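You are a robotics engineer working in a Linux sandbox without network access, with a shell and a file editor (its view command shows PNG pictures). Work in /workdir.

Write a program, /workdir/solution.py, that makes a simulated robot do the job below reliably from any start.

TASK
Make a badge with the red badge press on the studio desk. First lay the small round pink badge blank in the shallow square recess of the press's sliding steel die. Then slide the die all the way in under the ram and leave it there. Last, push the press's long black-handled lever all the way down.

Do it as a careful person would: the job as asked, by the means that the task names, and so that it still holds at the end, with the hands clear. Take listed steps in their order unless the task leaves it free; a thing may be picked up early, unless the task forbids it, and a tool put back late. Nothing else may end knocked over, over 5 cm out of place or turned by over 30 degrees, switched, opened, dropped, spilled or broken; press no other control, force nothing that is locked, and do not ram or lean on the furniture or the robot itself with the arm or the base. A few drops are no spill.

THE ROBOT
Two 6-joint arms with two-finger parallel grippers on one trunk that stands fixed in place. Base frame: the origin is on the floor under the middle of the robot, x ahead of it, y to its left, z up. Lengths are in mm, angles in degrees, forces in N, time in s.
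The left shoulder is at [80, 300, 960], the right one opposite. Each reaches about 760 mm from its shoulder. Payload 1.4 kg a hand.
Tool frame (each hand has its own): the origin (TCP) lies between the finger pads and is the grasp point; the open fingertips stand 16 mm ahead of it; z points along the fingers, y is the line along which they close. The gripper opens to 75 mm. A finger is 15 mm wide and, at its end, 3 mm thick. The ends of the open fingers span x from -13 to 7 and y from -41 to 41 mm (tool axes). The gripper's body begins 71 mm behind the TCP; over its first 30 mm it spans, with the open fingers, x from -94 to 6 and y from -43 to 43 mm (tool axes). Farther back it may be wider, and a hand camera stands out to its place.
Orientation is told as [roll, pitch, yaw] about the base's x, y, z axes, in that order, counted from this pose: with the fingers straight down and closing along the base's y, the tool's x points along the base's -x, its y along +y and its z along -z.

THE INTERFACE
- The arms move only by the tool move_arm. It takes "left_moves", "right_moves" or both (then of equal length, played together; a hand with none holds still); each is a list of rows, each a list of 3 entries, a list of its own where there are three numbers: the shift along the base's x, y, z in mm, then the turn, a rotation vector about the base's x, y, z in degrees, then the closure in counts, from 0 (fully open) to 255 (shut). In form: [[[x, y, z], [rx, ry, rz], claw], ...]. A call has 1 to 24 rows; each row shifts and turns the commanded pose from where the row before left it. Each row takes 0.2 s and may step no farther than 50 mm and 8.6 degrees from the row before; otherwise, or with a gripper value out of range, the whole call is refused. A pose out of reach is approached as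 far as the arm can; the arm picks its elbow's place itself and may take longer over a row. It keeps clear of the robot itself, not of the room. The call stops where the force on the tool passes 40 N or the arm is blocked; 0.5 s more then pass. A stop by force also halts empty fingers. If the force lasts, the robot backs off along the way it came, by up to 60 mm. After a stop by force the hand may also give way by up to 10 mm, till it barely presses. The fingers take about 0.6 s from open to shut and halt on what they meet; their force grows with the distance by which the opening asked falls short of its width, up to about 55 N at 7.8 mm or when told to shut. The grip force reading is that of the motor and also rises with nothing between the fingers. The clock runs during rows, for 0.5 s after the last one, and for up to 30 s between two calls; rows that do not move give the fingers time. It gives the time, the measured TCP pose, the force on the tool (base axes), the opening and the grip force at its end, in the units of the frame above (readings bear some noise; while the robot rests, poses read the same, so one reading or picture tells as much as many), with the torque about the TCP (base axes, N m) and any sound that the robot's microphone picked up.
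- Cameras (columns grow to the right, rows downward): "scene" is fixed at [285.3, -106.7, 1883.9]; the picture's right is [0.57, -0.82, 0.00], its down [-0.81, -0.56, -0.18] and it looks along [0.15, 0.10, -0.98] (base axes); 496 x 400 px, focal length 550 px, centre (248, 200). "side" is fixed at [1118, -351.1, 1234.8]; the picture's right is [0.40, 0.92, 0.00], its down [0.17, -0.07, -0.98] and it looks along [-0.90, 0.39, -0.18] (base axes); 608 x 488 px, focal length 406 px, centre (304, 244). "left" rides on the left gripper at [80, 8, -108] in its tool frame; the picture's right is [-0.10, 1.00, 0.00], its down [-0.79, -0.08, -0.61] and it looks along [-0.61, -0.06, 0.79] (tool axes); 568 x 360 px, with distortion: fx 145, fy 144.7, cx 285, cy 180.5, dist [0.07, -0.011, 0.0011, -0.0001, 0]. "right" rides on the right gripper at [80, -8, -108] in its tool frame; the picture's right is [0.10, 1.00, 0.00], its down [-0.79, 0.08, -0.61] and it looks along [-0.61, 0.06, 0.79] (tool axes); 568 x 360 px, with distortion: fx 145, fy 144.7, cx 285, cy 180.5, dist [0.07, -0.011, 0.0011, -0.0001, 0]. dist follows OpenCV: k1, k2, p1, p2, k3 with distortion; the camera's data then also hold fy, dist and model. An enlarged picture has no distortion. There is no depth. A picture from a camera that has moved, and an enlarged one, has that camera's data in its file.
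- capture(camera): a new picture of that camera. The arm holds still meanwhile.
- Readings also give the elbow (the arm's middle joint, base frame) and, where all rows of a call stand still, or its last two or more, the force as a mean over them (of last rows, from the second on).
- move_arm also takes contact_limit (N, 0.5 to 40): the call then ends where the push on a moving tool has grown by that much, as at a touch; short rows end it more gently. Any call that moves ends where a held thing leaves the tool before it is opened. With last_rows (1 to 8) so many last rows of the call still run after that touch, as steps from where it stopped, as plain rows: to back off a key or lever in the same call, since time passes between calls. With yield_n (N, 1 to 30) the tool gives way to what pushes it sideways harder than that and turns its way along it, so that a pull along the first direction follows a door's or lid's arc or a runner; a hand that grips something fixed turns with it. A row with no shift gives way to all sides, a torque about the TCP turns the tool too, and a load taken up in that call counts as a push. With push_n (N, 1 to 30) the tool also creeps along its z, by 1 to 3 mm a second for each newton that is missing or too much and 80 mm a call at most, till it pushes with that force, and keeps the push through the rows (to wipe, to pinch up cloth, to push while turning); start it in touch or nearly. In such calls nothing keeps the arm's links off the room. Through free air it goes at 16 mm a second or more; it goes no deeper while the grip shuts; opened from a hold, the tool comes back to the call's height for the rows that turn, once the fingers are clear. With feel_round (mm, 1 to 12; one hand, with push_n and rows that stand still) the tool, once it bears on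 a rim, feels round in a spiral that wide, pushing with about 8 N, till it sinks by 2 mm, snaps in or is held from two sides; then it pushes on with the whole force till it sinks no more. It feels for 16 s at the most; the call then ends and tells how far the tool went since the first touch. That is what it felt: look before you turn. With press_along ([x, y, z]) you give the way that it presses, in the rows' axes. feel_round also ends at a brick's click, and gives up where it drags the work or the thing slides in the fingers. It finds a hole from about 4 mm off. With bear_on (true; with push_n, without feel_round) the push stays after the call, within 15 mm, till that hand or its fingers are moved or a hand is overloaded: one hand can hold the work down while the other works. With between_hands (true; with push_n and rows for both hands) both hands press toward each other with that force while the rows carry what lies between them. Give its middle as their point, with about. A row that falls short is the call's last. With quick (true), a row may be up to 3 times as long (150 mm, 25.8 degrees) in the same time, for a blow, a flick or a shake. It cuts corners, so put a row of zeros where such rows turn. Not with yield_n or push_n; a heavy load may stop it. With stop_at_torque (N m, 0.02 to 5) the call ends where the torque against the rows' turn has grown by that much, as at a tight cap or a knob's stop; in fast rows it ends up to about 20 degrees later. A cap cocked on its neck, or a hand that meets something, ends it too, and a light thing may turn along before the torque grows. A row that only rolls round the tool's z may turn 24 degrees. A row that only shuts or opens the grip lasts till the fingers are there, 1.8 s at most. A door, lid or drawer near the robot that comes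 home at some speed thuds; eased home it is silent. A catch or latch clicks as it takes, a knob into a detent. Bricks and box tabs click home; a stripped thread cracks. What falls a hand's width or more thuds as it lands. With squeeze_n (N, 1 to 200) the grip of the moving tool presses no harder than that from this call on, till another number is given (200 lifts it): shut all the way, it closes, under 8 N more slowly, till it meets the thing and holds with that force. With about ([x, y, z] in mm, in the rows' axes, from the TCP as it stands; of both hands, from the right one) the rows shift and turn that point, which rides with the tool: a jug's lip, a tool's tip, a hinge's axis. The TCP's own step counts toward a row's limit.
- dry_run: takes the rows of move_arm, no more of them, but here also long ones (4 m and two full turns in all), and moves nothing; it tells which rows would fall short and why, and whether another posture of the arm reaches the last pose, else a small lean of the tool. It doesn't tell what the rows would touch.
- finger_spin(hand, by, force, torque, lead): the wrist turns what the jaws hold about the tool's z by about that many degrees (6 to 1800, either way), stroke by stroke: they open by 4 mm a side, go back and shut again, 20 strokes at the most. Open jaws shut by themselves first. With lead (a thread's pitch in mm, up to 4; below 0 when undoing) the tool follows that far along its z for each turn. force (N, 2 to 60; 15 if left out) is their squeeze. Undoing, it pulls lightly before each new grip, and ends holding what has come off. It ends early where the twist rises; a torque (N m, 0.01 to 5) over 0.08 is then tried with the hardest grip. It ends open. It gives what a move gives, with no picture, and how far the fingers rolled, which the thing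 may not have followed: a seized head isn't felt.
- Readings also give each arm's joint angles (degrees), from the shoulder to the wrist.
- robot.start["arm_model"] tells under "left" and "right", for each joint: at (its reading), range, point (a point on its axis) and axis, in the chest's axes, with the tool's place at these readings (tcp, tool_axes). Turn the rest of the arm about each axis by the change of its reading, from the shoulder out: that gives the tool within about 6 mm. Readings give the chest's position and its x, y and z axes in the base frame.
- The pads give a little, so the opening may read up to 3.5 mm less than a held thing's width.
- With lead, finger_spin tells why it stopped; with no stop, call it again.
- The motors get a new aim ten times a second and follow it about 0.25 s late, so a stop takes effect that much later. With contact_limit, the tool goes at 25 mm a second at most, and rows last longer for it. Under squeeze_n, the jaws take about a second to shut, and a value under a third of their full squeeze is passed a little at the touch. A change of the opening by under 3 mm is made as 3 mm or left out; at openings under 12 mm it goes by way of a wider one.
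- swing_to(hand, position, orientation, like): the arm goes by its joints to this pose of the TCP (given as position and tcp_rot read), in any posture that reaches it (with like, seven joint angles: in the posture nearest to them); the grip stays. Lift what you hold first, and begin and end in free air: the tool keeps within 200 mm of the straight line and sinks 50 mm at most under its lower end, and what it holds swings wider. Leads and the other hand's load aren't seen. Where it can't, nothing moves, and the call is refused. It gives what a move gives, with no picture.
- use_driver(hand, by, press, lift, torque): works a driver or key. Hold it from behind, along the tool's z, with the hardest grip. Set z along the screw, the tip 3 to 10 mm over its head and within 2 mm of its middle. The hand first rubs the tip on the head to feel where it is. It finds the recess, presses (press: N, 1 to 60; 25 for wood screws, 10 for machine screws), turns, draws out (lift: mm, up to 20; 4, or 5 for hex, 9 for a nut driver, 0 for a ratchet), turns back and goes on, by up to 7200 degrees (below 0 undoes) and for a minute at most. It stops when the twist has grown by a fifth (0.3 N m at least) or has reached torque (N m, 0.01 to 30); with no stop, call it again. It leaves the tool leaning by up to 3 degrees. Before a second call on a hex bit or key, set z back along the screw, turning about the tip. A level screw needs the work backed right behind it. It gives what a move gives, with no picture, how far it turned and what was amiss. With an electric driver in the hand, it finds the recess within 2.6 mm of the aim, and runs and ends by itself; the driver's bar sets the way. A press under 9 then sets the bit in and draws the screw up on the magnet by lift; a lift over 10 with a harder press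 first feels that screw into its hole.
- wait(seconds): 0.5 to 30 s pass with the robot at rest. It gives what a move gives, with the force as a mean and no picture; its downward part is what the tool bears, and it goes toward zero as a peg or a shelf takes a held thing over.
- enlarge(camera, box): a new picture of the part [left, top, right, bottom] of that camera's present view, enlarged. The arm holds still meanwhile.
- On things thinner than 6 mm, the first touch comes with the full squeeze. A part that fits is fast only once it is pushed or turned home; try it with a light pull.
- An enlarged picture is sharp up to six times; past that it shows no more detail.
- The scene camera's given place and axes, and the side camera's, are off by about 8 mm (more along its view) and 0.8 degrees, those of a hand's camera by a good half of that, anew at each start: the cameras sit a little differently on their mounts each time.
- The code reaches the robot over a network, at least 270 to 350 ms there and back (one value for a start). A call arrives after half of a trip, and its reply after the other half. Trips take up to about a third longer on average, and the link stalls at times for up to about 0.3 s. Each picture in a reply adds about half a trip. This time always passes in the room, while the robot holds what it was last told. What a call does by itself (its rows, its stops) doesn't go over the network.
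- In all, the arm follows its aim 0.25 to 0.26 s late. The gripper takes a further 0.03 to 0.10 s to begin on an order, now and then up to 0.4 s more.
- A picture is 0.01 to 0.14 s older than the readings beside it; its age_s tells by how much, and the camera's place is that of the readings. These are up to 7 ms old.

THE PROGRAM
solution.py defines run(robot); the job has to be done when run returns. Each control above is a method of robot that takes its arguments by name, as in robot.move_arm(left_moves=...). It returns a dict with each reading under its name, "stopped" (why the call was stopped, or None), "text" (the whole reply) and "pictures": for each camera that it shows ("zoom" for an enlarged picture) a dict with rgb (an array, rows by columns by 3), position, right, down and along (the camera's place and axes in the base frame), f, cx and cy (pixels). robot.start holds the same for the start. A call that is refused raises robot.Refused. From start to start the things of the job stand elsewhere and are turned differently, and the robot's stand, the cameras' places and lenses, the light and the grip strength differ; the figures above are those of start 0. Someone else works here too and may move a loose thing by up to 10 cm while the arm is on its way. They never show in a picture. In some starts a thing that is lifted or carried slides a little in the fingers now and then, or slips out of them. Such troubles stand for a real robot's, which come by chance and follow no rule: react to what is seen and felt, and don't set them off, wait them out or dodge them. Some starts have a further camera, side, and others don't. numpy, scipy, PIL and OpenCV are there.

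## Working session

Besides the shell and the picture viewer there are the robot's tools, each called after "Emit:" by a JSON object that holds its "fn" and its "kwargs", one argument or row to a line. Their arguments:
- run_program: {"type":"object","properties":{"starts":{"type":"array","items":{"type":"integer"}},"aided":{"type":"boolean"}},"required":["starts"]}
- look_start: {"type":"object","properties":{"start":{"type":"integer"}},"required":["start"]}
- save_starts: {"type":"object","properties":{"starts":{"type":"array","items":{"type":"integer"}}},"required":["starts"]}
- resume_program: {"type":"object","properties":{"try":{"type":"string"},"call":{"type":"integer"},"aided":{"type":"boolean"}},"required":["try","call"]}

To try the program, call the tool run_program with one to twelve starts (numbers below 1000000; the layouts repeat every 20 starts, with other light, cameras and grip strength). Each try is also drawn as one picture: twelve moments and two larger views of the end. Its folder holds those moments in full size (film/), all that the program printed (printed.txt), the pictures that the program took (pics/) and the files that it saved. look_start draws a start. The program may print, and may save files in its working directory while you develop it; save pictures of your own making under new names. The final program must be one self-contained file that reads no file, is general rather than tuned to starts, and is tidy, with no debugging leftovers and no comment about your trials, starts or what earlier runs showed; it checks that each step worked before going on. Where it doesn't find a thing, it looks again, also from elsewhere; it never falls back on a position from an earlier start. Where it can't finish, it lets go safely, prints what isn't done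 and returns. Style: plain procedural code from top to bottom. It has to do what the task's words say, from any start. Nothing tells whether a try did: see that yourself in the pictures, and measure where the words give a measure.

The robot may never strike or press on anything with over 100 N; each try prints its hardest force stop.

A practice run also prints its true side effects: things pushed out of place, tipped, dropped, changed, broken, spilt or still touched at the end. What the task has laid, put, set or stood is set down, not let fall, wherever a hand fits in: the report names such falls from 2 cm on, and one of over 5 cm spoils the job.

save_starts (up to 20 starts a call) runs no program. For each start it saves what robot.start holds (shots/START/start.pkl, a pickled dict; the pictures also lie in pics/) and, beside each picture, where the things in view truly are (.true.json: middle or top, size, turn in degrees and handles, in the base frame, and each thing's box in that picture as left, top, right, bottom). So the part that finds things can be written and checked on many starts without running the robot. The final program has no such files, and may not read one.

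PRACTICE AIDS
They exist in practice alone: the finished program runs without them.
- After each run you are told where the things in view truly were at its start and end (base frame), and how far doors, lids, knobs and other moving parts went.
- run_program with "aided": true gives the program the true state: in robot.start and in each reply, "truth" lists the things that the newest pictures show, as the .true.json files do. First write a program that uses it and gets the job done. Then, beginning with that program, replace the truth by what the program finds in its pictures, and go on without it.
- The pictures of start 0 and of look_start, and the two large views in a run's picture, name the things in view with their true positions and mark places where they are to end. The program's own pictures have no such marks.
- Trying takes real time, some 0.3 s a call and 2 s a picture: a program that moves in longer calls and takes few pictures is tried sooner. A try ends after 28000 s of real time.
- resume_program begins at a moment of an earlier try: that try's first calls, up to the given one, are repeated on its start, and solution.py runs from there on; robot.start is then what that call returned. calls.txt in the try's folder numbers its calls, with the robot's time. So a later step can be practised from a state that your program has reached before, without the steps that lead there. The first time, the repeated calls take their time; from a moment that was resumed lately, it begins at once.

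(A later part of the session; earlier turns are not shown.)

```bash
cd /workdir && cat build.sh; wc see.py act.py; cat act.py | sed -n 1,420p
```

```text
#!/bin/sh
# dev: build.sh [extra.py]   final: build.sh final
cd /workdir
if [ "$1" = final ]; then cat see.py act.py | grep -v '^ *note(' > solution.py; else cat see.py act.py $1 devwrap.py > solution.py; fi
python3 -m py_compile solution.py
  487  3376 25116 see.py
  873  5797 45270 act.py
 1360  9173 70386 total


# ---------------------------------------------------------------- the arm

def new_arm(robot, hand):
    """What is known of one arm. Its skew is the rotation from the tool's true orientation to the one that is read."""
    model = robot.start['arm_model'][hand]
    joints = [number for number, axis in enumerate(model['axis']) if any(axis)]
    chest = np.array(robot.start['chest position']), np.array(robot.start['chest axes']).T
    u, _, vt = np.linalg.svd(chest[1] @ np.array(model['tool_axes']).T)
    arm = {'hand': hand, 'side': 1 if hand == 'left' else -1, 'joints': joints,
           'angles': np.array(model['at'])[joints], 'limits': np.array(model['range'])[joints],
           'points': place(chest, np.array(model['point'])[joints]),
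           'axes': unit(np.array(model['axis'])[joints] @ chest[1].T), 'home': (place(chest, model['tcp']), u @ vt),
           'claw': 0, 'skew': np.eye(3), 'lens': robot.start['pictures'][hand], 'lens shift': None, 'failed yaws': []}
    take_readings(arm, robot.start)
    arm['aim'] = arm['read']
    eye = eye_of(arm['lens'])
    arm['mount'] = local(arm['read'], eye[0]), arm['read'][1].T @ eye[1]
    return arm


def take_readings(arm, reply):
    hand = arm['hand']
    rotation = Rotation.from_euler('xyz', reply[hand + '_tcp_rot'], degrees=True).as_matrix() @ DOWNWARD
    arm['read'] = np.array(reply[hand + '_position'], float), rotation
    arm['posture'] = np.array(reply[hand + '_joint angles'], float)[arm['joints']]
    arm['width'], arm['push'] = reply[hand + '_gripper_width'], -np.array(reply[hand + '_contact_force'])


def tool_of(arm):
    return arm['read'][0], arm['skew'].T @ arm['read'][1]


def chain(arm, angles):
    """The tool's pose and the joints' points and axes at these joint angles."""
    link, points, axes = (np.zeros(3), np.eye(3)), [], []
    spins = Rotation.from_rotvec(arm['axes'] * (angles - arm['angles'])[:, None], degrees=True).as_matrix()
    for point, axis, spin in zip(arm['points'], arm['axes'], spins):
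        points.append(place(link, point))
        axes.append(link[1] @ axis)
        link = place(link, point - spin @ point), link[1] @ spin
    return (place(link, arm['home'][0]), link[1] @ arm['home'][1]), np.array(points), np.array(axes)


def arm_hulls(arm):
    """Corners of convex shapes that hold the arm's links, its hand and the hand's camera."""
    ball = 75 * np.vstack([np.eye(3), -np.eye(3)])
    points = np.vstack([chain(arm, arm['posture'])[1], place(arm['read'], arm['mount'][0])])
    hand = np.vstack([points[-2] + ball, place(arm['read'], np.vstack(hand_hulls(arm['width'])))])
    return [np.vstack([a + ball, b + ball]) for a, b in zip(points, points[1:])] + [hand]


def bearing_to(arm, point):
    return heading(point - arm['points'][0])


def joint_angles(arm, pose, margin):
    """The joint angles for a pose, this far within their limits; None where it is out of reach."""
    angles = arm['angles'].copy()
    angles[0] += arm['axes'][0][2] * (bearing_to(arm, pose[0]) - bearing_to(arm, arm['home'][0]))
    low, high = arm['limits'][:, 0] + margin, arm['limits'][:, 1] - margin
    low[2] = STRETCHED + 4 * margin
    for _ in range(30):
        tool, points, axes = chain(arm, angles)
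        error = np.r_[pose[0] - tool[0], 200 * np.radians(twist(arm['skew'] @ pose[1] @ tool[1].T))]
        if length(error) < .2:
            return angles
        jacobian = np.c_[np.cross(axes, tool[0] - points), 200 * axes].T
        step = np.degrees(np.linalg.solve(jacobian.T @ jacobian + 25 * np.eye(6), jacobian.T @ error))
        angles = np.clip(angles + step * min(1, 25 / np.abs(step).max()), low, high)
    return None


def leaning(yaw, pitch, roll=0.):
    """The tool's orientation with the fingers leaning from straight down by pitch, toward the heading yaw."""
    return turn([0, 0, yaw]) @ turn([0, -pitch, 0]) @ DOWNWARD @ turn([0, 0, roll])


def with_tip_at(point, rotation):
    return point - rotation @ TIP, rotation


def shifted(pose, shift):
    return pose[0] + shift, pose[1]


def least_pitch(arm, pose_at, lowest, highest=90.):
    """The smallest pitch at which pose_at(pitch) is in easy reach, or failing that, in reach; else None."""
    for margin in (8., 6., 4.):
        for pitch in np.arange(lowest, highest + .1, 2.):
            if joint_angles(arm, pose_at(pitch), margin) is not None:
                return pitch
    return None


def within_reach(arm, aim):
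    """The command, drawn toward the shoulder where it would stretch the arm."""
    inward = unit((arm['points'][0] - aim[0]) * [1, 1, 0])
    for pull in np.arange(0., 40., 2.):
        if joint_angles(arm, (aim[0] + pull * inward, arm['skew'].T @ aim[1]), 3.) is not None:
            return shifted(aim, pull * inward)
    return aim


def play(robot, arms, steps, stride=40., **options):
    """Takes the arms' commands together through steps of poses, as they are read. Returns whether none stopped."""
    rows = [[] for _ in arms]
    for aims in steps:
        aims = [within_reach(arm, aim) for arm, aim in zip(arms, aims)]
        changes = [(aim[0] - arm['aim'][0], twist(aim[1] @ arm['aim'][1].T)) for arm, aim in zip(arms, aims)]
        count = int(max(max(length(shift) / stride, length(spin) / 7) for shift, spin in changes)) + 1
        for arm, aim, (shift, spin), own in zip(arms, aims, changes, rows):
            own += [[(shift / count).tolist(), (spin / count).tolist(), arm['claw']]] * count
            arm['aim'] = aim
    for first in range(0, len(rows[0]), 24):
        moves = {arm['hand'] + '_moves': own[first:first + 24] for arm, own in zip(arms, rows)}
        reply = robot.move_arm(**moves, **options)
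        for arm in arms:
            take_readings(arm, reply)
            if reply['stopped']:
                arm['aim'] = arm['read']
        if reply['stopped']:
            return False
    return True


def command(robot, arm, aims, width=None, stride=40., **options):
    if width is not None:
        arm['claw'] = int(np.clip(round((75 - width) * 3.4), 0, 255))
    return play(robot, [arm], [[aim] for aim in aims], stride, **options)


def aim_for(arm, pose):
    """The command for a true pose, allowing for how the tool trails its command now."""
    return arm['aim'][0] + pose[0] - arm['read'][0], pose[1] @ tool_of(arm)[1].T @ arm['aim'][1]


def nudged(arm, shift, slope=0.):
    """The command after the least turn of the joints that shifts the fingertips and slopes the line between them."""
    tool, points, axes = chain(arm, arm['posture'])
    jacobian = np.c_[np.radians(np.cross(axes, place(tool, TIP) - points)), np.cross(axes, tool[1][:, 1]) @ UP].T
    after = chain(arm, arm['posture'] + np.linalg.pinv(jacobian) @ np.r_[shift, slope])[0]
    return arm['aim'][0] + after[0] - tool[0], after[1] @ tool[1].T @ arm['aim'][1]


def move(robot, arm, poses, width=None, stride=40., within=None):
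    """Goes through true poses; with within, it corrects the last one until it is that near."""
    went = command(robot, arm, [aim_for(arm, pose) for pose in poses], width, stride)
    for _ in range(3):
        if went and within and length(arm['read'][0] - poses[-1][0]) > within:
            went = command(robot, arm, [aim_for(arm, poses[-1])], stride=stride)
    return went


def set_fingers(robot, arm, width, **options):
    return command(robot, arm, [arm['aim']], width, **options)


def land(robot, arm, aim):
    """Comes down on a commanded pose from the same side in every joint, so that their friction acts alike each time."""
    here, off = chain(arm, arm['posture'])[0], chain(arm, arm['posture'] + DETOUR)[0]
    shift, spin = off[0] - here[0], twist(off[1] @ here[1].T)
    way = [(aim[0] + share * shift, turn(share * spin) @ aim[1]) for share in (1, 1, 1, .8, .6, .4, .2, 0, 0, 0)]
    return command(robot, arm, [shifted(arm['aim'], 14 * UP)] + way)


def travel(robot, arm, press, pose, width):
    """Goes to a pose in free air, above the die and its knob and round the front of the press's head."""
    frame, rotation = press['frame'], tool_of(arm)[1]
    here, there = local(frame, tool_of(arm)[0]), local(frame, pose[0])
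    start, end = np.maximum(here, [-np.inf, -np.inf, 95]), np.maximum(there, [-np.inf, -np.inf, 95])
    way = [(start, rotation), (end, pose[1])]
    if any(u > -90 and abs(v) < 110 for u, v, _ in np.linspace(start, end, 20)):
        front = [-100, np.inf, np.inf]
        way[1:1] = [(np.minimum(start, front), rotation), (np.minimum(end, front), pose[1])]
    went = move(robot, arm, [(place(frame, spot), turned) for spot, turned in way], width, within=8.)
    if went and there[2] < 95:
        went = move(robot, arm, [pose], stride=20., within=10.)
    note('travel', there, 'miss', tool_of(arm)[0] - pose[0], 'elbow', arm['posture'][2])
    return went


def book_trail(arm):
    """Books how the tool trails its command while it bears no load."""
    arm['trail'] = arm['aim'][0] - arm['read'][0], arm['read'][1].T @ arm['aim'][1]


def pressing_aim(arm, angles, point, force):
    """The command under which the soft joints keep these angles while the hand puts that force on a point."""
    tool, points, axes = chain(arm, angles)
    give = np.degrees(np.cross(axes, point - points) @ force / STIFFNESS)
    lag = length(np.radians(give) @ np.cross(axes, tool[0] - points))
    bent = chain(arm, angles + give / max(np.abs(give).max() / MOST_GIVE, lag / MOST_LAG, 1))[0]
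    return bent[0] + arm['trail'][0], bent[1] @ arm['trail'][1]


def behind_station(arm, station):
    return (station[0][0] - arm['read'][0]) @ station[2]


def push_toward(robot, arms, stations, force, stride, rests=0):
    """Pushes each arm toward its station (tool pose, point of contact, way, thrust per newton along that way).

    Returns how far the hands stay behind their stations; None if the arms were stopped or cannot reach them."""
    postures = [joint_angles(arm, station[0], 0.) for arm, station in zip(arms, stations)]
    if any(angles is None for angles in postures):
        return None
    aims = [pressing_aim(arm, angles, point, force * thrust)
            for arm, angles, (_, point, _, thrust) in zip(arms, postures, stations)]
    if not play(robot, arms, [aims] * (1 + rests), stride):
        return None
    return np.mean([behind_station(arm, station) for arm, station in zip(arms, stations)])


def push_along(robot, arms, track, most):
    """Pushes a handle along a track, which has a station for each arm at each step, harder where the hands fall behind.

    Returns the force of each hand at the end, which is at most most; None if the arms were stopped or shot ahead."""
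    force = 2.
    for arm in arms:
        book_trail(arm)
    for stations in track:
        behind = push_toward(robot, arms, stations, force, 20.)
        note('station', 'force', force, 'behind', behind, *[arm['read'][0] - station[0][0] for arm, station in zip(arms, stations)])
        if behind is None or behind < -25:
            return None
        force = np.clip(force + np.clip(.12 * behind, -2, 3), 0, most)
    return force


def moved_on(arm, station, lead=0.):
    """The station, moved along its way until it lies that far ahead of the hand."""
    pose, point, way, thrust = station
    shift = (lead - behind_station(arm, station)) * way
    return shifted(pose, shift), point + shift, way, thrust


# ---------------------------------------------------------------- looking

def enlarged(robot, camera, lens, eye, point, radius):
    """An enlarged picture of what lies within radius of a point."""
    size = np.array(lens['rgb'].shape[1::-1])
    centre = pixels(lens, eye, point)
    extent = length(pixels(lens, eye, point + radius * eye[1].T[:2]) - centre).max()
    half = size * np.clip(extent / size[1], 1 / 12, 1 / 2)
    centre = np.clip(centre, half, size - half)
    box = [int(round(edge)) for edge in np.r_[centre - half, centre + half]]
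    return dict(robot.enlarge(camera=camera, box=box)['pictures']['zoom'])


def hand_eye(arm):
    """The true pose of the hand's camera."""
    tool = tool_of(arm)
    shift = 0 if arm['lens shift'] is None else arm['lens shift']
    return place(tool, arm['mount'][0] + shift), tool[1] @ arm['mount'][1]


def hand_picture(robot, arm, point, radius):
    """An enlarged picture from the hand's camera, with the fingers marked as hidden, and the camera's pose."""
    picture = enlarged(robot, arm['hand'], arm['lens'], hand_eye(arm), point, radius)
    position, axes = eye_of(picture)
    rotation = axes @ arm['mount'][1].T
    arm['read'] = position - rotation @ arm['mount'][0], rotation
    margin = int((5 if arm['lens shift'] is None else 1) * picture['f'] / 145)
    cover(picture, hand_eye(arm), [place(tool_of(arm), hull) for hull in hand_hulls(arm['width'])], margin)
    return picture, hand_eye(arm)


def straighten(arm, rotation, point):
    """Books a rotation that the hand's camera wrongly sees as the arm's skew, and corrects a point seen with it."""
    arm['skew'] = turn(twist(arm['skew'] @ rotation))
    return arm['read'][0] + rotation.T @ (point - arm['read'][0])


def find_press(robot, arms):
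    """Finds the press and what stands round it with the fixed cameras, drawing back hands that may hide it."""
    for attempt, palest in enumerate((.14, .24, .09)):
        pictures = [dict(robot.capture(camera=camera)['pictures'][camera])
                    for camera in ('scene', 'side')[:attempt + 1] if camera in robot.start['pictures']]
        for picture in pictures:
            frame, slide, share = press_from_afar(picture, palest)
            note('afar', frame[0], share)
            if share > .7 - .08 * attempt:
                frame = frame[0], turn([0, 0, heading(frame[1][:, 0])])
                clutter = clutter_in(pictures[0], frame, [hull for arm in arms for hull in arm_hulls(arm)])
                return {'frame': frame, 'frame from afar': frame, 'slide': slide, 'clutter': clutter, 'surveyed': False}
        for arm in arms:
            move(robot, arm, [shifted(tool_of(arm), [-50, 50 * arm['side'], 20])])
    raise RuntimeError('the press was not found')


def look_at_press(robot, arm, press, rough=False, blank=None):
    """Measures the press, and with it the arm's skew, with the hand's camera. Returns whether the model fitted."""
    frame = press['frame']
    target = place(frame, [(-70 if rough else -95) + press['slide'] * .4, 0, 30])
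    picture, eye = hand_picture(robot, arm, target, 125 if rough else 82)
    if blank is not None:
        cover(picture, eye, [circle(blank, UP, 23., np.arange(12) * np.pi / 6)], 6)
    for span in (0, 10 if rough else 6) if press['surveyed'] else (10,):
        seen, slide, share = fit_press(picture, eye, frame, press['slide'], (24, 16, 12, 8, 5, 5, 3, 2), span)
        note('press', 'span', span, 'share', share, 'slide', slide, 'shift', local(frame, place(seen, [-80, 0, 40])) - [-80, 0, 40], 'turn', twist(seen[1] @ frame[1].T))
        if share > (.62 if span else .7) and length(twist(seen[1] @ frame[1].T)) < 14:
            press['frame'] = straighten(arm, seen[1] @ frame[1].T, seen[0]), frame[1]
            press['slide'], press['surveyed'] = slide, True
            return True
    return False


def survey(robot, arm, press):
    """Looks at the press from above its front end, and from elsewhere if need be. Returns whether it was measured."""
    for spot in ([-115, 10, 115], [-150, 40, 130], [-130, -20, 150]):
        point, yaw = place(press['frame'], np.multiply(spot, [1, arm['side'], 1])), die_yaw(arm, press)
        pitch = least_pitch(arm, lambda pitch: with_tip_at(point, leaning(yaw, pitch)), 34.)
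        if pitch is not None:
            travel(robot, arm, press, with_tip_at(point, leaning(yaw, pitch)), 70)
            if look_at_press(robot, arm, press, rough=True):
                return True
    return False


def measure_lens_shift(robot, arm):
    """How far the hand's camera sits off its given place, from the fingertips at two openings; None if unclear."""
    shots = []
    for width in (24, 70):
        command(robot, arm, [arm['aim']] * 2, width)
        picture, eye = hand_picture(robot, arm, place(tool_of(arm), APEX), 42)
        shots.append((picture, eye, tool_of(arm), arm['width']))
    found = [find_tips(shot[0], other[0], *shot[1:]) for shot, other in zip(shots, shots[::-1])]
    note('tips', found[0] is not None, found[1] is not None)
    if any(tips is None for tips in found):
        return None

    def misses(x):
        return np.ravel([pixels(picture, (eye[0] + tool[1] @ x[:3], eye[1] @ turn([0, 0, x[3]])),
                                place(tool, fingertips(width))) - tips
                         for (picture, eye, tool, width), tips in zip(shots, found)])

    fit = least_squares(misses, np.zeros(4))
    note('lens', fit.x, 'res', fit.fun)
    return fit.x[:3] if np.abs(fit.fun).max() < 2.5 and length(fit.x[:3]) < 25 else None


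def calibrate_lens(robot, arm, press, blank):
    """Holds the fingertips over bare desk beside the press, one place after another, until they can be measured."""
    spots = np.array([[u, v * arm['side'], 28] for u in (-240, -205, -170, -135, -100) for v in (125, 160)]
                     + [[-170, -110 * arm['side'], 28]])
    points = place(press['frame'], spots)
    ranks = np.abs(length(points - arm['points'][0]) - 480)
    if blank is not None:
        backdrops = points + 40 * unit(points - arm['points'][0])
        ranks += 1000 * (length(backdrops - place(press['frame'], blank)) < 70)
    for point in points[np.argsort(ranks)]:
        yaw = bearing_to(arm, point)
        pitch = least_pitch(arm, lambda pitch: with_tip_at(point, leaning(yaw, pitch)), 20., FLATTEST)
        if pitch is not None and travel(robot, arm, press, with_tip_at(point, leaning(yaw, pitch)), 70):
            arm['lens shift'] = measure_lens_shift(robot, arm)
            if arm['lens shift'] is not None:
                press['frame'] = shifted(press['frame'], leaning(die_yaw(arm, press), 34.) @ arm['lens shift'])
                return
    raise RuntimeError('the fingertips cannot be made out')


def ring_in(picture, eye, centre, normal, slant):
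    """The middle of the blank's top and its normal, if the picture shows it near this place."""
    fit = fit_ring(picture, eye, centre, normal)
    if fit[2] < .9:
        fit = max(fit, fit_ring(picture, eye, *match_ring(picture, eye, centre, normal, slant)), key=lambda fit: fit[2])
    note('ring', fit[0], np.degrees(fit[1][:2]), 'share', fit[2])
    return fit[:2] if fit[2] > .6 else None


def look_at_blank(robot, arm, centre, normal=UP, slack=12., slant=8.):
    return ring_in(*hand_picture(robot, arm, centre, BLANK_RADIUS + slack), centre, normal, slant)


def at_press(spot):
    """Whether a place in the press's frame is on the base or close to it."""
    return abs(spot[0]) < 175 and abs(spot[1]) < 110


def blank_from_afar(robot, arm, press):
    """Roughly where the blank lies in the press's frame; None if no camera sees it."""
    best, spot = .6, None
    for camera in (arm['hand'], 'scene', 'side') if press['surveyed'] else ('scene', 'side'):
        if camera not in robot.start['pictures']:
            continue
        whole = robot.capture(camera=camera)['pictures'][camera]
        frame = press['frame' if camera == arm['hand'] else 'frame from afar']
        eye = hand_eye(arm) if camera == arm['hand'] else eye_of(whole)
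        for guess in blank_guesses(whole, eye, frame[0][2] + BLANK_HEIGHT):
            picture = enlarged(robot, camera, whole, eye, guess, 45)
            slant = 36. if at_press(local(frame, guess)) else 8.
            centre, _, share = fit_ring(picture, eye, *match_ring(picture, eye, guess, UP, slant), firm=.2)
            note('blank afar', camera, centre, share)
            if share > best:
                origin, ray = local(frame, eye[0]) - BLANK_HEIGHT * UP, unit(centre - eye[0]) @ frame[1]
                far = first_hit(press_parts(press['slide']), origin, ray[None])[0][0]
                best, spot = share, origin + far * ray + BLANK_HEIGHT * UP
            if best > .8:
                return spot
    return spot


# ---------------------------------------------------------------- the blank

def die_yaw(arm, press):
    """The hand's heading at the die, from which its camera looks past the knob."""
    return heading(press['frame'][1][:, 0]) - 21 * arm['side']


def die_pitch(arm, press):
    """The least lean of the fingers with which they reach the die; the blank has to be taken with as much."""
    spot = place(press['frame'], [DIE_U + press['slide'], 0, DIE_TOP])
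    pitch = least_pitch(arm, lambda pitch: with_tip_at(spot, leaning(die_yaw(arm, press), pitch)), 28., FLATTEST - 4)
    return FLATTEST - 2 if pitch is None else pitch


def off_recess(press, centre):
    """How far the middle of the blank's top is from where it belongs, in the press's axes."""
```

```bash
cd /workdir && sed -n 420,873p act.py
```

```text
    """How far the middle of the blank's top is from where it belongs, in the press's axes."""
    return local(press['frame'], centre) - [RECESS_U + press['slide'], 0, DIE_TOP - RECESS_DEPTH + BLANK_HEIGHT]


def on_die(press, centre):
    return np.abs(off_recess(press, centre)[:2]).max() < 30


def seated(press, centre, normal):
    """Whether the blank lies flat in the recess; one that hangs on the rim leans by over four degrees."""
    offset, tilt = off_recess(press, centre), np.degrees(length(normal[:2]))
    note('seat', offset, 'tilt', tilt)
    return np.abs(offset[:2]).max() < RECESS_PLAY + 2 and offset[2] < 3 and tilt < 2.2


def room_at_press(press, tool):
    """How far the open fingers and the hand's camera stay from the press."""
    boxes, posts = press_parts(press['slide'])
    spans = [box[:2] for box in boxes] + [((u - r, -r, low), (u + r, r, high)) for u, r, low, high, _ in posts]
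    corners = (7, 4, 8), (-8, 4, 16), (7, 7, -5), (-25, 7, -5), (7, 15, -40), (7, 25, -75), (-94, 25, -75)
    fingers = [[x, side * (OPENING / 2 + y), z] for side in (-1, 1) for x, y, z in corners]
    spots = local(press['frame'], place(tool, fingers + [[100, y, z] for y in (-25, 25) for z in (-90, -125)]))
    return min(np.maximum(low - spots, spots - high).max(1).min() for low, high in spans)


def room_at_clutter(press, tool):
    """How far the hand, seen from above, stays from the things round the press."""
    hand = local(press['frame'], place(tool, np.vstack(hand_hulls(OPENING) + [[100, 0, -110]])))[:, :2]
    hull = cv2.convexHull(np.float32(hand))
    near = press['clutter'][length(press['clutter'] - hand.mean(0)) < 160]
    return min((-cv2.pointPolygonTest(hull, tuple(point), True) for point in near), default=100.)


def grasp_turn(arm, press, centre, normal=UP):
    """Heading and pitch at which the arm reaches the blank with ease, clear of what stands near; None if none does."""
    lowest, straight = die_pitch(arm, press), bearing_to(arm, centre)
    choices = []
    for yaw in [die_yaw(arm, press)] if on_die(press, centre) else straight + np.arange(-50, 51, 10):
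        for pitch in np.arange(lowest, FLATTEST + .1, 2.):
            tool = with_tip_at(centre - BLANK_HEIGHT * normal, tilt_to(normal) @ leaning(yaw, pitch))
            merit = (3 * min(room_at_press(press, tool), 4) + min(room_at_clutter(press, tool), 20)
                     - abs(yaw - straight) / 10 - pitch / 4 - 2 * max(pitch + 4 - FLATTEST, 0)
                     - 12 * sum(abs(yaw - failed) < 15 for failed in arm['failed yaws']))
            choices += [(merit + 2 * margin, yaw, pitch, margin, tool) for margin in (8., 6., 4.)]
    for _, yaw, pitch, margin, tool in sorted(choices, key=lambda choice: -choice[0]):
        if joint_angles(arm, tool, margin) is not None:
            note('turn', yaw - straight, 'pitch', pitch, 'margin', margin, 'room', room_at_press(press, tool), room_at_clutter(press, tool))
            return yaw, pitch
    return None


def look_from_above(robot, arm, press, spot):
    """Takes the hand over a place in the press's frame and looks for the blank there."""
    near, centre = at_press(spot), place(press['frame'], spot)
    if near:
        yaw, pitch = die_yaw(arm, press), die_pitch(arm, press)
    else:
        yaw, pitch = grasp_turn(arm, press, centre) or (bearing_to(arm, centre), 60.)
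    point = place(press['frame'], [spot[0], spot[1], 82 if near else 45]) - 15 * turn([0, 0, yaw])[:, 0]
    travel(robot, arm, press, with_tip_at(point, leaning(yaw, pitch)), OPENING)
    if near:
        look_at_press(robot, arm, press, rough=True)
    return look_at_blank(robot, arm, place(press['frame'], spot), slack=35., slant=36. if near else 8.)


def find_blank(robot, arm, press):
    """The blank's middle and normal as seen from close by; the arm steps aside if it hides the blank."""
    for aside in (None, None, (270, 340), None, (300, 150), (270, 340)):
        if aside is not None:
            point = np.array([aside[0], aside[1] * arm['side'], press['frame'][0][2] + 155])
            travel(robot, arm, press, (point, leaning(bearing_to(arm, point), 20.)), 70)
            press.update(find_press(robot, [arm]))
        spot = blank_from_afar(robot, arm, press)
        if press['surveyed'] or survey(robot, arm, press):
            if arm['lens shift'] is None:
                calibrate_lens(robot, arm, press, spot)
            seen = None if spot is None else look_from_above(robot, arm, press, spot)
            if seen is not None:
                return seen
    raise RuntimeError('the blank was not found')


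def held_blank(robot, arm, press, grip):
    """The blank's middle and normal in tool axes, if it is still between the fingers."""
    if arm['width'] < 30:
        return None
    picture, eye = hand_picture(robot, arm, place(tool_of(arm), grip[0]), BLANK_RADIUS + 8)
    knob = [circle([KNOB_U + press['slide'], 0, z], UP, 10.5, np.arange(12) * np.pi / 6)
            for z in (DIE_TOP, KNOB_TOP + 1)]
    cover(picture, eye, [place(press['frame'], np.vstack(knob))], 1)
    tool = tool_of(arm)
    seen = ring_in(picture, eye, place(tool, grip[0]), tool[1] @ grip[1], 16.)
    if seen is None or length(local(tool, seen[0]) - TIP) > 15:
        return None
    note('held', local(tool, seen[0]) - TIP, np.degrees(seen[1][:2]), arm['width'])
    return local(tool, seen[0]), tool[1].T @ seen[1]


def straddle(robot, arm, press, centre, normal):
    """Brings the open fingertips down on both sides of the blank, level with its underside.

    Returns where the blank then is in tool axes; None if it has gone or the hand does not get there."""
    askew = length(normal[:2]) > .12
    upright = normal if askew else UP
    yaw, pitch = grasp_turn(arm, press, centre, upright) or grasp_turn(arm, press, centre)
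    axes, rotation = tilt_to(upright) @ turn([0, 0, yaw]), tilt_to(upright) @ leaning(yaw, pitch)
    reach = axes @ [2.5 / np.tan(np.radians(2 * pitch)), 0, BLANK_HEIGHT]
    move(robot, arm, [with_tip_at(centre - reach + 24 * upright, rotation)], OPENING, 15., within=8.)
    aim = aim_for(arm, with_tip_at(centre - reach + 7 * upright, rotation))
    for attempt in range(9):
        if not land(robot, arm, aim):
            break
        seen = look_at_blank(robot, arm, centre, normal)
        if seen is None or length(seen[0] - centre) > 20:
            return None
        centre, normal = seen
        if attempt == 0:
            trail = arm['aim'][0] - arm['read'][0]
            if not askew and not on_die(press, centre) and length(normal[:2]) < .06:
                centre, normal = straighten(arm, tilt_to(normal), centre), UP
        error = (place(tool_of(arm), TIP) - (centre - reach)) @ axes
        slope = np.degrees(tool_of(arm)[1][:, 1] @ upright)
        note('grasp error', error, 'slope', slope, 'trail', arm['aim'][0] - arm['read'][0] - trail, 'elbow', arm['posture'][2])
        if max(abs(error[0]) / 1.6, abs(error[1]) / 3.5, error[2] / .95, abs(slope) / 1.3) < 1 + attempt / 7:
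            return local(tool_of(arm), centre), tool_of(arm)[1].T @ upright
        if attempt > 2 and error[2] > 7:
            break
        goal = centre - reach + 6 * (abs(error[1]) > 7 and attempt < 3) * upright
        strain = arm['aim'][0] - arm['read'][0] - trail
        shift = goal - place(tool_of(arm), TIP) + np.clip(strain, -4, 4) - strain
        aim = nudged(arm, shift, -slope) if attempt else aim_for(arm, with_tip_at(goal, rotation))
    arm['failed yaws'].append(yaw)
    return None


def hemmed_in(press, centre):
    """Whether the blank lies so close to a side of the base or of the die that a finger has no room."""
    u, v, _ = local(press['frame'], centre)
    return abs(u) < 155 and 44 < abs(v) < 110


def work_clear(robot, arm, press, centre, normal):
    """Works the blank toward the open desk with the fingertips, which press lightly down. Returns where it goes.

    A blank that lies flat is raked by its far rim; one that leans on the press is pushed off by its raised edge."""
    spot = local(press['frame'], centre)
    side = np.sign(spot[1])
    if length(normal[:2]) < .12:
        way = np.array([-60, side * np.clip(135 - abs(spot[1]), 0, 40), 0])
        start, end, gap = spot + [26, 2 * side, 0], spot + way + [20, 0, -BLANK_HEIGHT], 20
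    else:
        across = min(abs(spot[1]) - 42, 23)
        way = np.array([np.sqrt(24 ** 2 - across ** 2), side * across, 0])
        start, end, gap = spot - way + 3 * UP, spot + 1.2 * way, 0
    points, yaw = place(press['frame'], np.linspace(start, end, 8)), die_yaw(arm, press) + 18 * arm['side']
    farthest = max(points, key=lambda point: length(point - arm['points'][0]))
    pitch = least_pitch(arm, lambda pitch: with_tip_at(farthest, leaning(yaw, pitch)), 28., 66.)
    if pitch is None:
        raise RuntimeError('the blank lies out of reach')
    poses = [with_tip_at(point, leaning(yaw, pitch)) for point in points]
    move(robot, arm, [shifted(poses[0], 35 * UP), shifted(poses[0], 12 * UP)], gap, 15., within=2.)
    note('draw from', local(press['frame'], place(tool_of(arm), TIP)), 'for', start, 'blank', spot)
    book_trail(arm)
    aims = [pressing_aim(arm, joint_angles(arm, pose, 0.), pose[0], -4 * UP) for pose in poses]
    command(robot, arm, aims[:1], stride=8.)
    note('draw down', local(press['frame'], place(tool_of(arm), TIP)))
    command(robot, arm, aims[1:], stride=8.)
    note('draw to', local(press['frame'], place(tool_of(arm), TIP)))
    command(robot, arm, [shifted(arm['aim'], 60 * UP)], stride=15.)
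    return spot + .8 * way


def pick_up(robot, arm, press, centre, normal):
    """Takes the blank by its rim and lifts it a little. Returns where it is in tool axes, or None."""
    grip = straddle(robot, arm, press, centre, normal)
    if grip is None:
        return None
    set_fingers(robot, arm, 0, squeeze_n=15)
    note('closed', arm['width'])
    if arm['width'] > 30:
        move(robot, arm, [shifted(tool_of(arm), 16 * UP)], stride=8., within=7.)
    return held_blank(robot, arm, press, (grip[0] * [1, 0, 1], grip[1]))


def let_go(robot, arm, press):
    """Lowers whatever the fingers hold onto what lies below, opens them and lifts the hand."""
    if arm['claw'] == 255 and arm['width'] > 30:
        tip = local(press['frame'], place(tool_of(arm), TIP))
        above = tip + circle(50 * UP, UP, np.array([0., 22.]), np.arange(8) * np.pi / 4).reshape(-1, 3)
        drop = min(first_hit(press_parts(press['slide']), spot, -UP[None])[0][0] for spot in above) - 50
        move(robot, arm, [shifted(tool_of(arm), -max(drop - 1, 0) * UP)], stride=8., within=3.)
    set_fingers(robot, arm, OPENING, squeeze_n=200)
    move(robot, arm, [shifted(tool_of(arm), 35 * UP)], stride=15.)


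def carry_to_die(robot, arm, press):
    """Carries the blank low over the desk and in from the side of the press. Returns whether nothing stopped it."""
    frame, tool = press['frame'], tool_of(arm)
    u, v, _ = local(frame, place(tool, TIP))
    side = 1 if v > 0 else -1
    if abs(u) < 150 and abs(v) < 85:
        way = [[u, v, 56]]
    else:
        way = [[-115, 140 * side, 26], [-100, 128 * side, 50]]
        if u < 0 and abs(v) < 110:
            way.insert(0, [min(u, -190), 120 * side, 24])
    rotation = leaning(die_yaw(arm, press), np.degrees(np.arccos(-tool[1][2, 2])))
    over_die = [[-92, 60 * side, 57]] * (len(way) > 1) + [[DIE_U + press['slide'] - 5, 0, 57]]
    return (move(robot, arm, [with_tip_at(place(frame, spot), tool[1]) for spot in way], stride=20., within=6.)
            and move(robot, arm, [with_tip_at(place(frame, spot), rotation) for spot in over_die], stride=20.))


def set_in_recess(robot, arm, press, grip):
    """Lands the blank until it hangs just over the recess, and lets go. Returns whether it got that far."""
    going, unclear = carry_to_die(robot, arm, press), 0
    for attempt in range(24):
        if not going or arm['width'] < 30 or unclear > 2:
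            break
        held = held_blank(robot, arm, press, grip)
        if held is None or not look_at_press(robot, arm, press, blank=place(tool_of(arm), held[0])):
            going, unclear = move(robot, arm, [shifted(tool_of(arm), 10 * UP)], stride=10.), unclear + 1
            continue
        tool, grip = tool_of(arm), held
        error = off_recess(press, place(tool, grip[0]))[:2]
        gap = local(press['frame'], place(tool, TIP))[2] - DIE_TOP
        note('place error', error, 'gap', gap, 'slope', np.degrees(tool[1][2, 1]), 'elbow', arm['posture'][2])
        if np.abs(error).max() < .55 + .02 * attempt and gap < 4.2:
            set_fingers(robot, arm, OPENING)
            return True
        shift = press['frame'][1] @ np.r_[-error, (2.6 if attempt else 4.) - gap]
        gain = 1. if attempt < 2 or length(shift) > 4 else .55
        going = land(robot, arm, nudged(arm, gain * shift, -np.degrees(tool[1][2, 1]) * (attempt < 2)))
    return False


def lay_blank(robot, arm, press):
    """Finds the blank and lays it in the recess, again and again until it is seen to lie there."""
    seen = find_blank(robot, arm, press)
    for _ in range(12):
        if seated(press, *seen):
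            return
        if hemmed_in(press, seen[0]) or grasp_turn(arm, press, seen[0]) is None:
            spot = work_clear(robot, arm, press, *seen)
            seen = look_from_above(robot, arm, press, spot) or find_blank(robot, arm, press)
            continue
        grip, seen = pick_up(robot, arm, press, *seen), None
        laid = grip is not None and set_in_recess(robot, arm, press, grip)
        let_go(robot, arm, press)
        if laid and look_at_press(robot, arm, press):
            seen = look_at_blank(robot, arm, place(press['frame'], [RECESS_U + press['slide'], 0, DIE_TOP + 1]))
        seen = seen or find_blank(robot, arm, press)
    if not seated(press, *seen):
        raise RuntimeError('the blank does not come to lie in the recess')


# ---------------------------------------------------------------- the die and the lever

def knob_pose(arm, press, slide):
    """The tool's pose on the die's knob; a flat hand pushes best and stays clear of the press's head."""
    point = place(press['frame'], [KNOB_U + slide + 3, 0, KNOB_TOP - 14])

    def pose_at(pitch):
        return with_tip_at(point, leaning(heading(press['frame'][1][:, 0]), pitch))

    far = length((point - arm['points'][0])[:2])
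    pitch = least_pitch(arm, pose_at, max(30 + .14 * slide, min(far / 9, 54)), 64.)
    if pitch is None:
        raise RuntimeError('the knob is out of reach')
    return pose_at(pitch)


def push_die(robot, arm, stations):
    """Pushes the knob along its stations. Returns whether it stood near the last one and stayed under a harder push."""
    force, stalls, last = push_along(robot, [arm], [[station] for station in stations], 10.), 0, stations[-1]
    while force is not None and force < 16 and (stalls < 3 or force < 8) and behind_station(arm, last) > -14:
        force, before = force + 2, behind_station(arm, last)
        if push_toward(robot, [arm], [moved_on(arm, last, max(before, 4))], force, 10., rests=2) is None:
            return stalls > 0
        stalls = stalls + 1 if before - 1.2 < behind_station(arm, last) < 14 else 0
        note('stop', 'force', force, 'behind', behind_station(arm, last))
    return stalls >= 3


def slide_die(robot, arm, press):
    """Takes the die by its knob, pushes it against its stop and looks whether it stands there."""
    along = press['frame'][1][:, 0]
    for attempt in range(4):
        poses = [knob_pose(arm, press, slide) for slide in np.linspace(press['slide'], DIE_TRAVEL + 4, 7)]
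        travel(robot, arm, press, shifted(poses[0], 32 * UP), 50)
        move(robot, arm, poses[:1], stride=10., within=3.)
        set_fingers(robot, arm, 0, squeeze_n=45)
        note('knob', arm['width'], local(press['frame'], place(tool_of(arm), TIP)))
        home = False
        if 9 < arm['width'] < 22:
            start = place(tool_of(arm), TIP)
            home = push_die(robot, arm, [(pose, pose[0], along, along) for pose in poses[1:]])
            note('home', home)
            press['slide'] = min(press['slide'] + (place(tool_of(arm), TIP) - start) @ along, DIE_TRAVEL)
            command(robot, arm, [pressing_aim(arm, arm['posture'], arm['read'][0], 2 * along)], stride=10.)
        set_fingers(robot, arm, 50, squeeze_n=200)
        move(robot, arm, [shifted(tool_of(arm), 40 * UP - 40 * along)], stride=15.)
        if not survey(robot, arm, press):
            raise RuntimeError('the die cannot be seen')
        seen_home, felt_home = press['slide'] > DIE_TRAVEL - .6, home and press['slide'] > DIE_TRAVEL - 8
        if (seen_home and felt_home) or (attempt > 0 and (seen_home or felt_home)):
            return
    raise RuntimeError('the die does not go all the way in')


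def lever_station(arm, press, rise):
    """The station of a hand on its end of the lever's handle; None if it is out of reach.

    The leading hand comes from the front; the other one comes from the side and leans away from it, toward the pivot.
    The thrust leans toward the line from the wrist to the handle, which spares the wrist's weak joints."""
    frame, side, swing = press['frame'], arm['side'], .6 * (rise - LEVER_DOWN)
    cosine, sine = np.cos(np.radians(rise)), np.sin(np.radians(rise))
    off_stem = side * (36 if arm['leads'] else 43)
    handle = place(frame, [PIVOT_U - LEVER_LENGTH * cosine, off_stem, PIVOT_Z + LEVER_LENGTH * sine])

    def pose_at(pitch):
        own = leaning(0, pitch, -90 * side) if arm['leads'] else turn([0, 24 - swing, 0]) @ leaning(-90 * side, pitch)
        return handle + GRIP_DEPTH * frame[1] @ own[:, 2], frame[1] @ own

    pitch = least_pitch(arm, pose_at, 36 + swing if arm['leads'] else 42., 100.)
    if pitch is None:
        return None
    pose, way = pose_at(pitch), frame[1] @ [-sine, 0, -cosine]
    line = unit(handle - place(pose, WRIST))
    return pose, handle, way, way + (line @ way) * (line - (line @ way) * way)


def lever_track(arm, press):
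    """An arm's stations from the lever's rest to its lowest place; None if one of them is out of reach."""
    stations = [lever_station(arm, press, rise) for rise in np.linspace(LEVER_UP, LEVER_DOWN, 10)]
    return None if any(station is None for station in stations) else stations


def way_to_handle(arm, press, grip):
    """The poses on the way to a grip on the lever's handle: where the hand waits, and just short of the handle."""
    frame, before = press['frame'], shifted(grip, -75 * grip[1][:, 2])
    if arm['leads']:
        return [shifted(before, frame[1] @ [-70, 0, -70]), before]
    point, yaw = place(frame, [-70, 190 * arm['side'], 230]), heading(-arm['side'] * frame[1][:, 1])
    pitch = least_pitch(arm, lambda pitch: (point, leaning(yaw, pitch)), 10.) or 45.
    return [(point, leaning(yaw, pitch)), shifted(before, 25 * arm['side'] * frame[1][:, 1])]


def take_handle(robot, arm, press):
    """Measures the press with the arm's own camera and grips its end of the handle. Returns its track, or None."""
    press, track = dict(press), lever_track(arm, press)
    if track is None:
        return None
    waiting = way_to_handle(arm, press, track[0][0])[0]
    note('handle was', track[0][1])
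    for aside in ([0, 0, 0], [-30, 40 * arm['side'], -30]):
        move(robot, arm, [shifted(waiting, press['frame'][1] @ aside)], 70, within=8.)
        if look_at_press(robot, arm, press, rough=True):
            track = lever_track(arm, press) or track
            break
    note('handle now', track[0][1], 'skew', twist(arm['skew']))
    before = way_to_handle(arm, press, track[0][0])[1]
    if move(robot, arm, [before], within=8.) and move(robot, arm, [track[0][0]], stride=15., within=4.):
        set_fingers(robot, arm, 0, squeeze_n=24)
    note('grip', arm['hand'], local(press['frame'], arm['read'][0]), arm['width'], 'elbow', arm['posture'][2])
    if 12 < arm['width'] < 33:
        return track
    leave_handle(robot, arm, press, track)
    return None


def leave_handle(robot, arm, press, track):
    set_fingers(robot, arm, 70 if arm['leads'] else 50, squeeze_n=200)
    waiting, before = way_to_handle(arm, press, track[0][0])
    move(robot, arm, [before, waiting], stride=20.)


def bear_down(robot, arms, stations, force):
    """Grips hard and presses the lever harder and harder on its stop. Returns whether it took the full push there."""
    play(robot, arms, [[arm['aim'] for arm in arms]] * 3, squeeze_n=200)
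    held = [(tool_of(arm), place(tool_of(arm), [0, 0, -GRIP_DEPTH]), way, thrust)
            for arm, (_, _, way, thrust) in zip(arms, stations)]
    felt = 0.
    for force in np.arange(force + 3, 32., 3.):
        held = [moved_on(arm, station) for arm, station in zip(arms, held)]
        if push_toward(robot, arms, held, force, 10., rests=3) is None:
            return False
        behind = min(behind_station(arm, station) for arm, station in zip(arms, stations))
        felt = max(felt, sum(arm['push'] @ stations[0][2] for arm in arms))
        note('bear', force, *[arm['push'] @ stations[0][2] for arm in arms], *[arm['read'][0] - station[0][0] for arm, station in zip(arms, stations)], [arm['width'] for arm in arms])
        if behind < -60 or min(arm['width'] for arm in arms) < 12:
            return False
        if felt > 1.4 * FULL_PUSH:
            break
    return felt > FULL_PUSH and behind < 10


def work_lever(robot, arms, tracks):
    """Takes the held lever down, presses it home and eases it up again. Returns whether it took the full push."""
    steps = list(zip(*tracks))
    force = push_along(robot, arms, steps[1:], 20. / len(arms))
    pressed = force is not None and bear_down(robot, arms, steps[-1], force)
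    note('down', force, pressed)
    above = [step for step in steps[:0:-1] if behind_station(arms[0], step[0]) < 0]
    aims = [[pressing_aim(arm, joint_angles(arm, pose, 0.), point, -2 * thrust)
             for arm, (pose, point, _, thrust) in zip(arms, step)] for step in above + steps[:1]]
    play(robot, arms, aims, 12., squeeze_n=24)
    return pressed


def push_lever(robot, arm, press):
    """Works the lever with both hands, since one soft arm alone is too weak for the crimp, and lets go of it."""
    other = arm['other']
    move(robot, arm, [shifted(tool_of(arm), press['frame'][1] @ [-60, 0, 80])], 70)
    move(robot, other, [shifted(tool_of(other), 70 * UP)], 70)
    for _ in range(3):
        grips = [(holder, take_handle(robot, holder, press)) for holder in (other, arm)]
        holds = [(holder, track) for holder, track in grips if track is not None]
        pressed = len(holds) > 0 and work_lever(robot, *zip(*holds))
        for holder, track in holds[::-1]:
            note('back', holder['read'][0] - track[0][0][0])
            leave_handle(robot, holder, press, track)
        if pressed:
            return
    raise RuntimeError('the lever was not felt to take the full push at its lowest place')


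# ---------------------------------------------------------------- the job

def choose_arm(robot, arms, press):
    """Takes the arm that faces the press squarely, and draws the other one back if it is in the way."""
    middle, along = press['frame'][0], press['frame'][1][:, 0]
    arm, other = sorted(arms, key=lambda arm: -unit((middle - arm['points'][0]) * [1, 1, 0]) @ along)
    arm['leads'], other['leads'], arm['other'] = True, False, other
    if length(other['read'][0] - middle) < 480:
        move(robot, other, [shifted(tool_of(other), [-110, 170 * other['side'], 25])])
    return arm


def run(robot):
    steps = [(lay_blank, 'laying the blank in the recess'), (slide_die, 'sliding the die in'),
             (push_lever, 'pushing the lever down')]
    arms, arm = [new_arm(robot, hand) for hand in ('left', 'right')], None
    try:
        press = find_press(robot, arms)
        arm = choose_arm(robot, arms, press)
        while steps:
            steps[0][0](robot, arm, press)
            del steps[0]
        print('Done: the blank lies in the recess, the die is in and the lever has been all the way down.')
    except (RuntimeError, robot.Refused) as trouble:
        print('Not done: ' + ', '.join(name for _, name in steps) + f' ({trouble}).')
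        if arm is not None:
            set_fingers(robot, arm['other'], 70)
            let_go(robot, arm, press)
```

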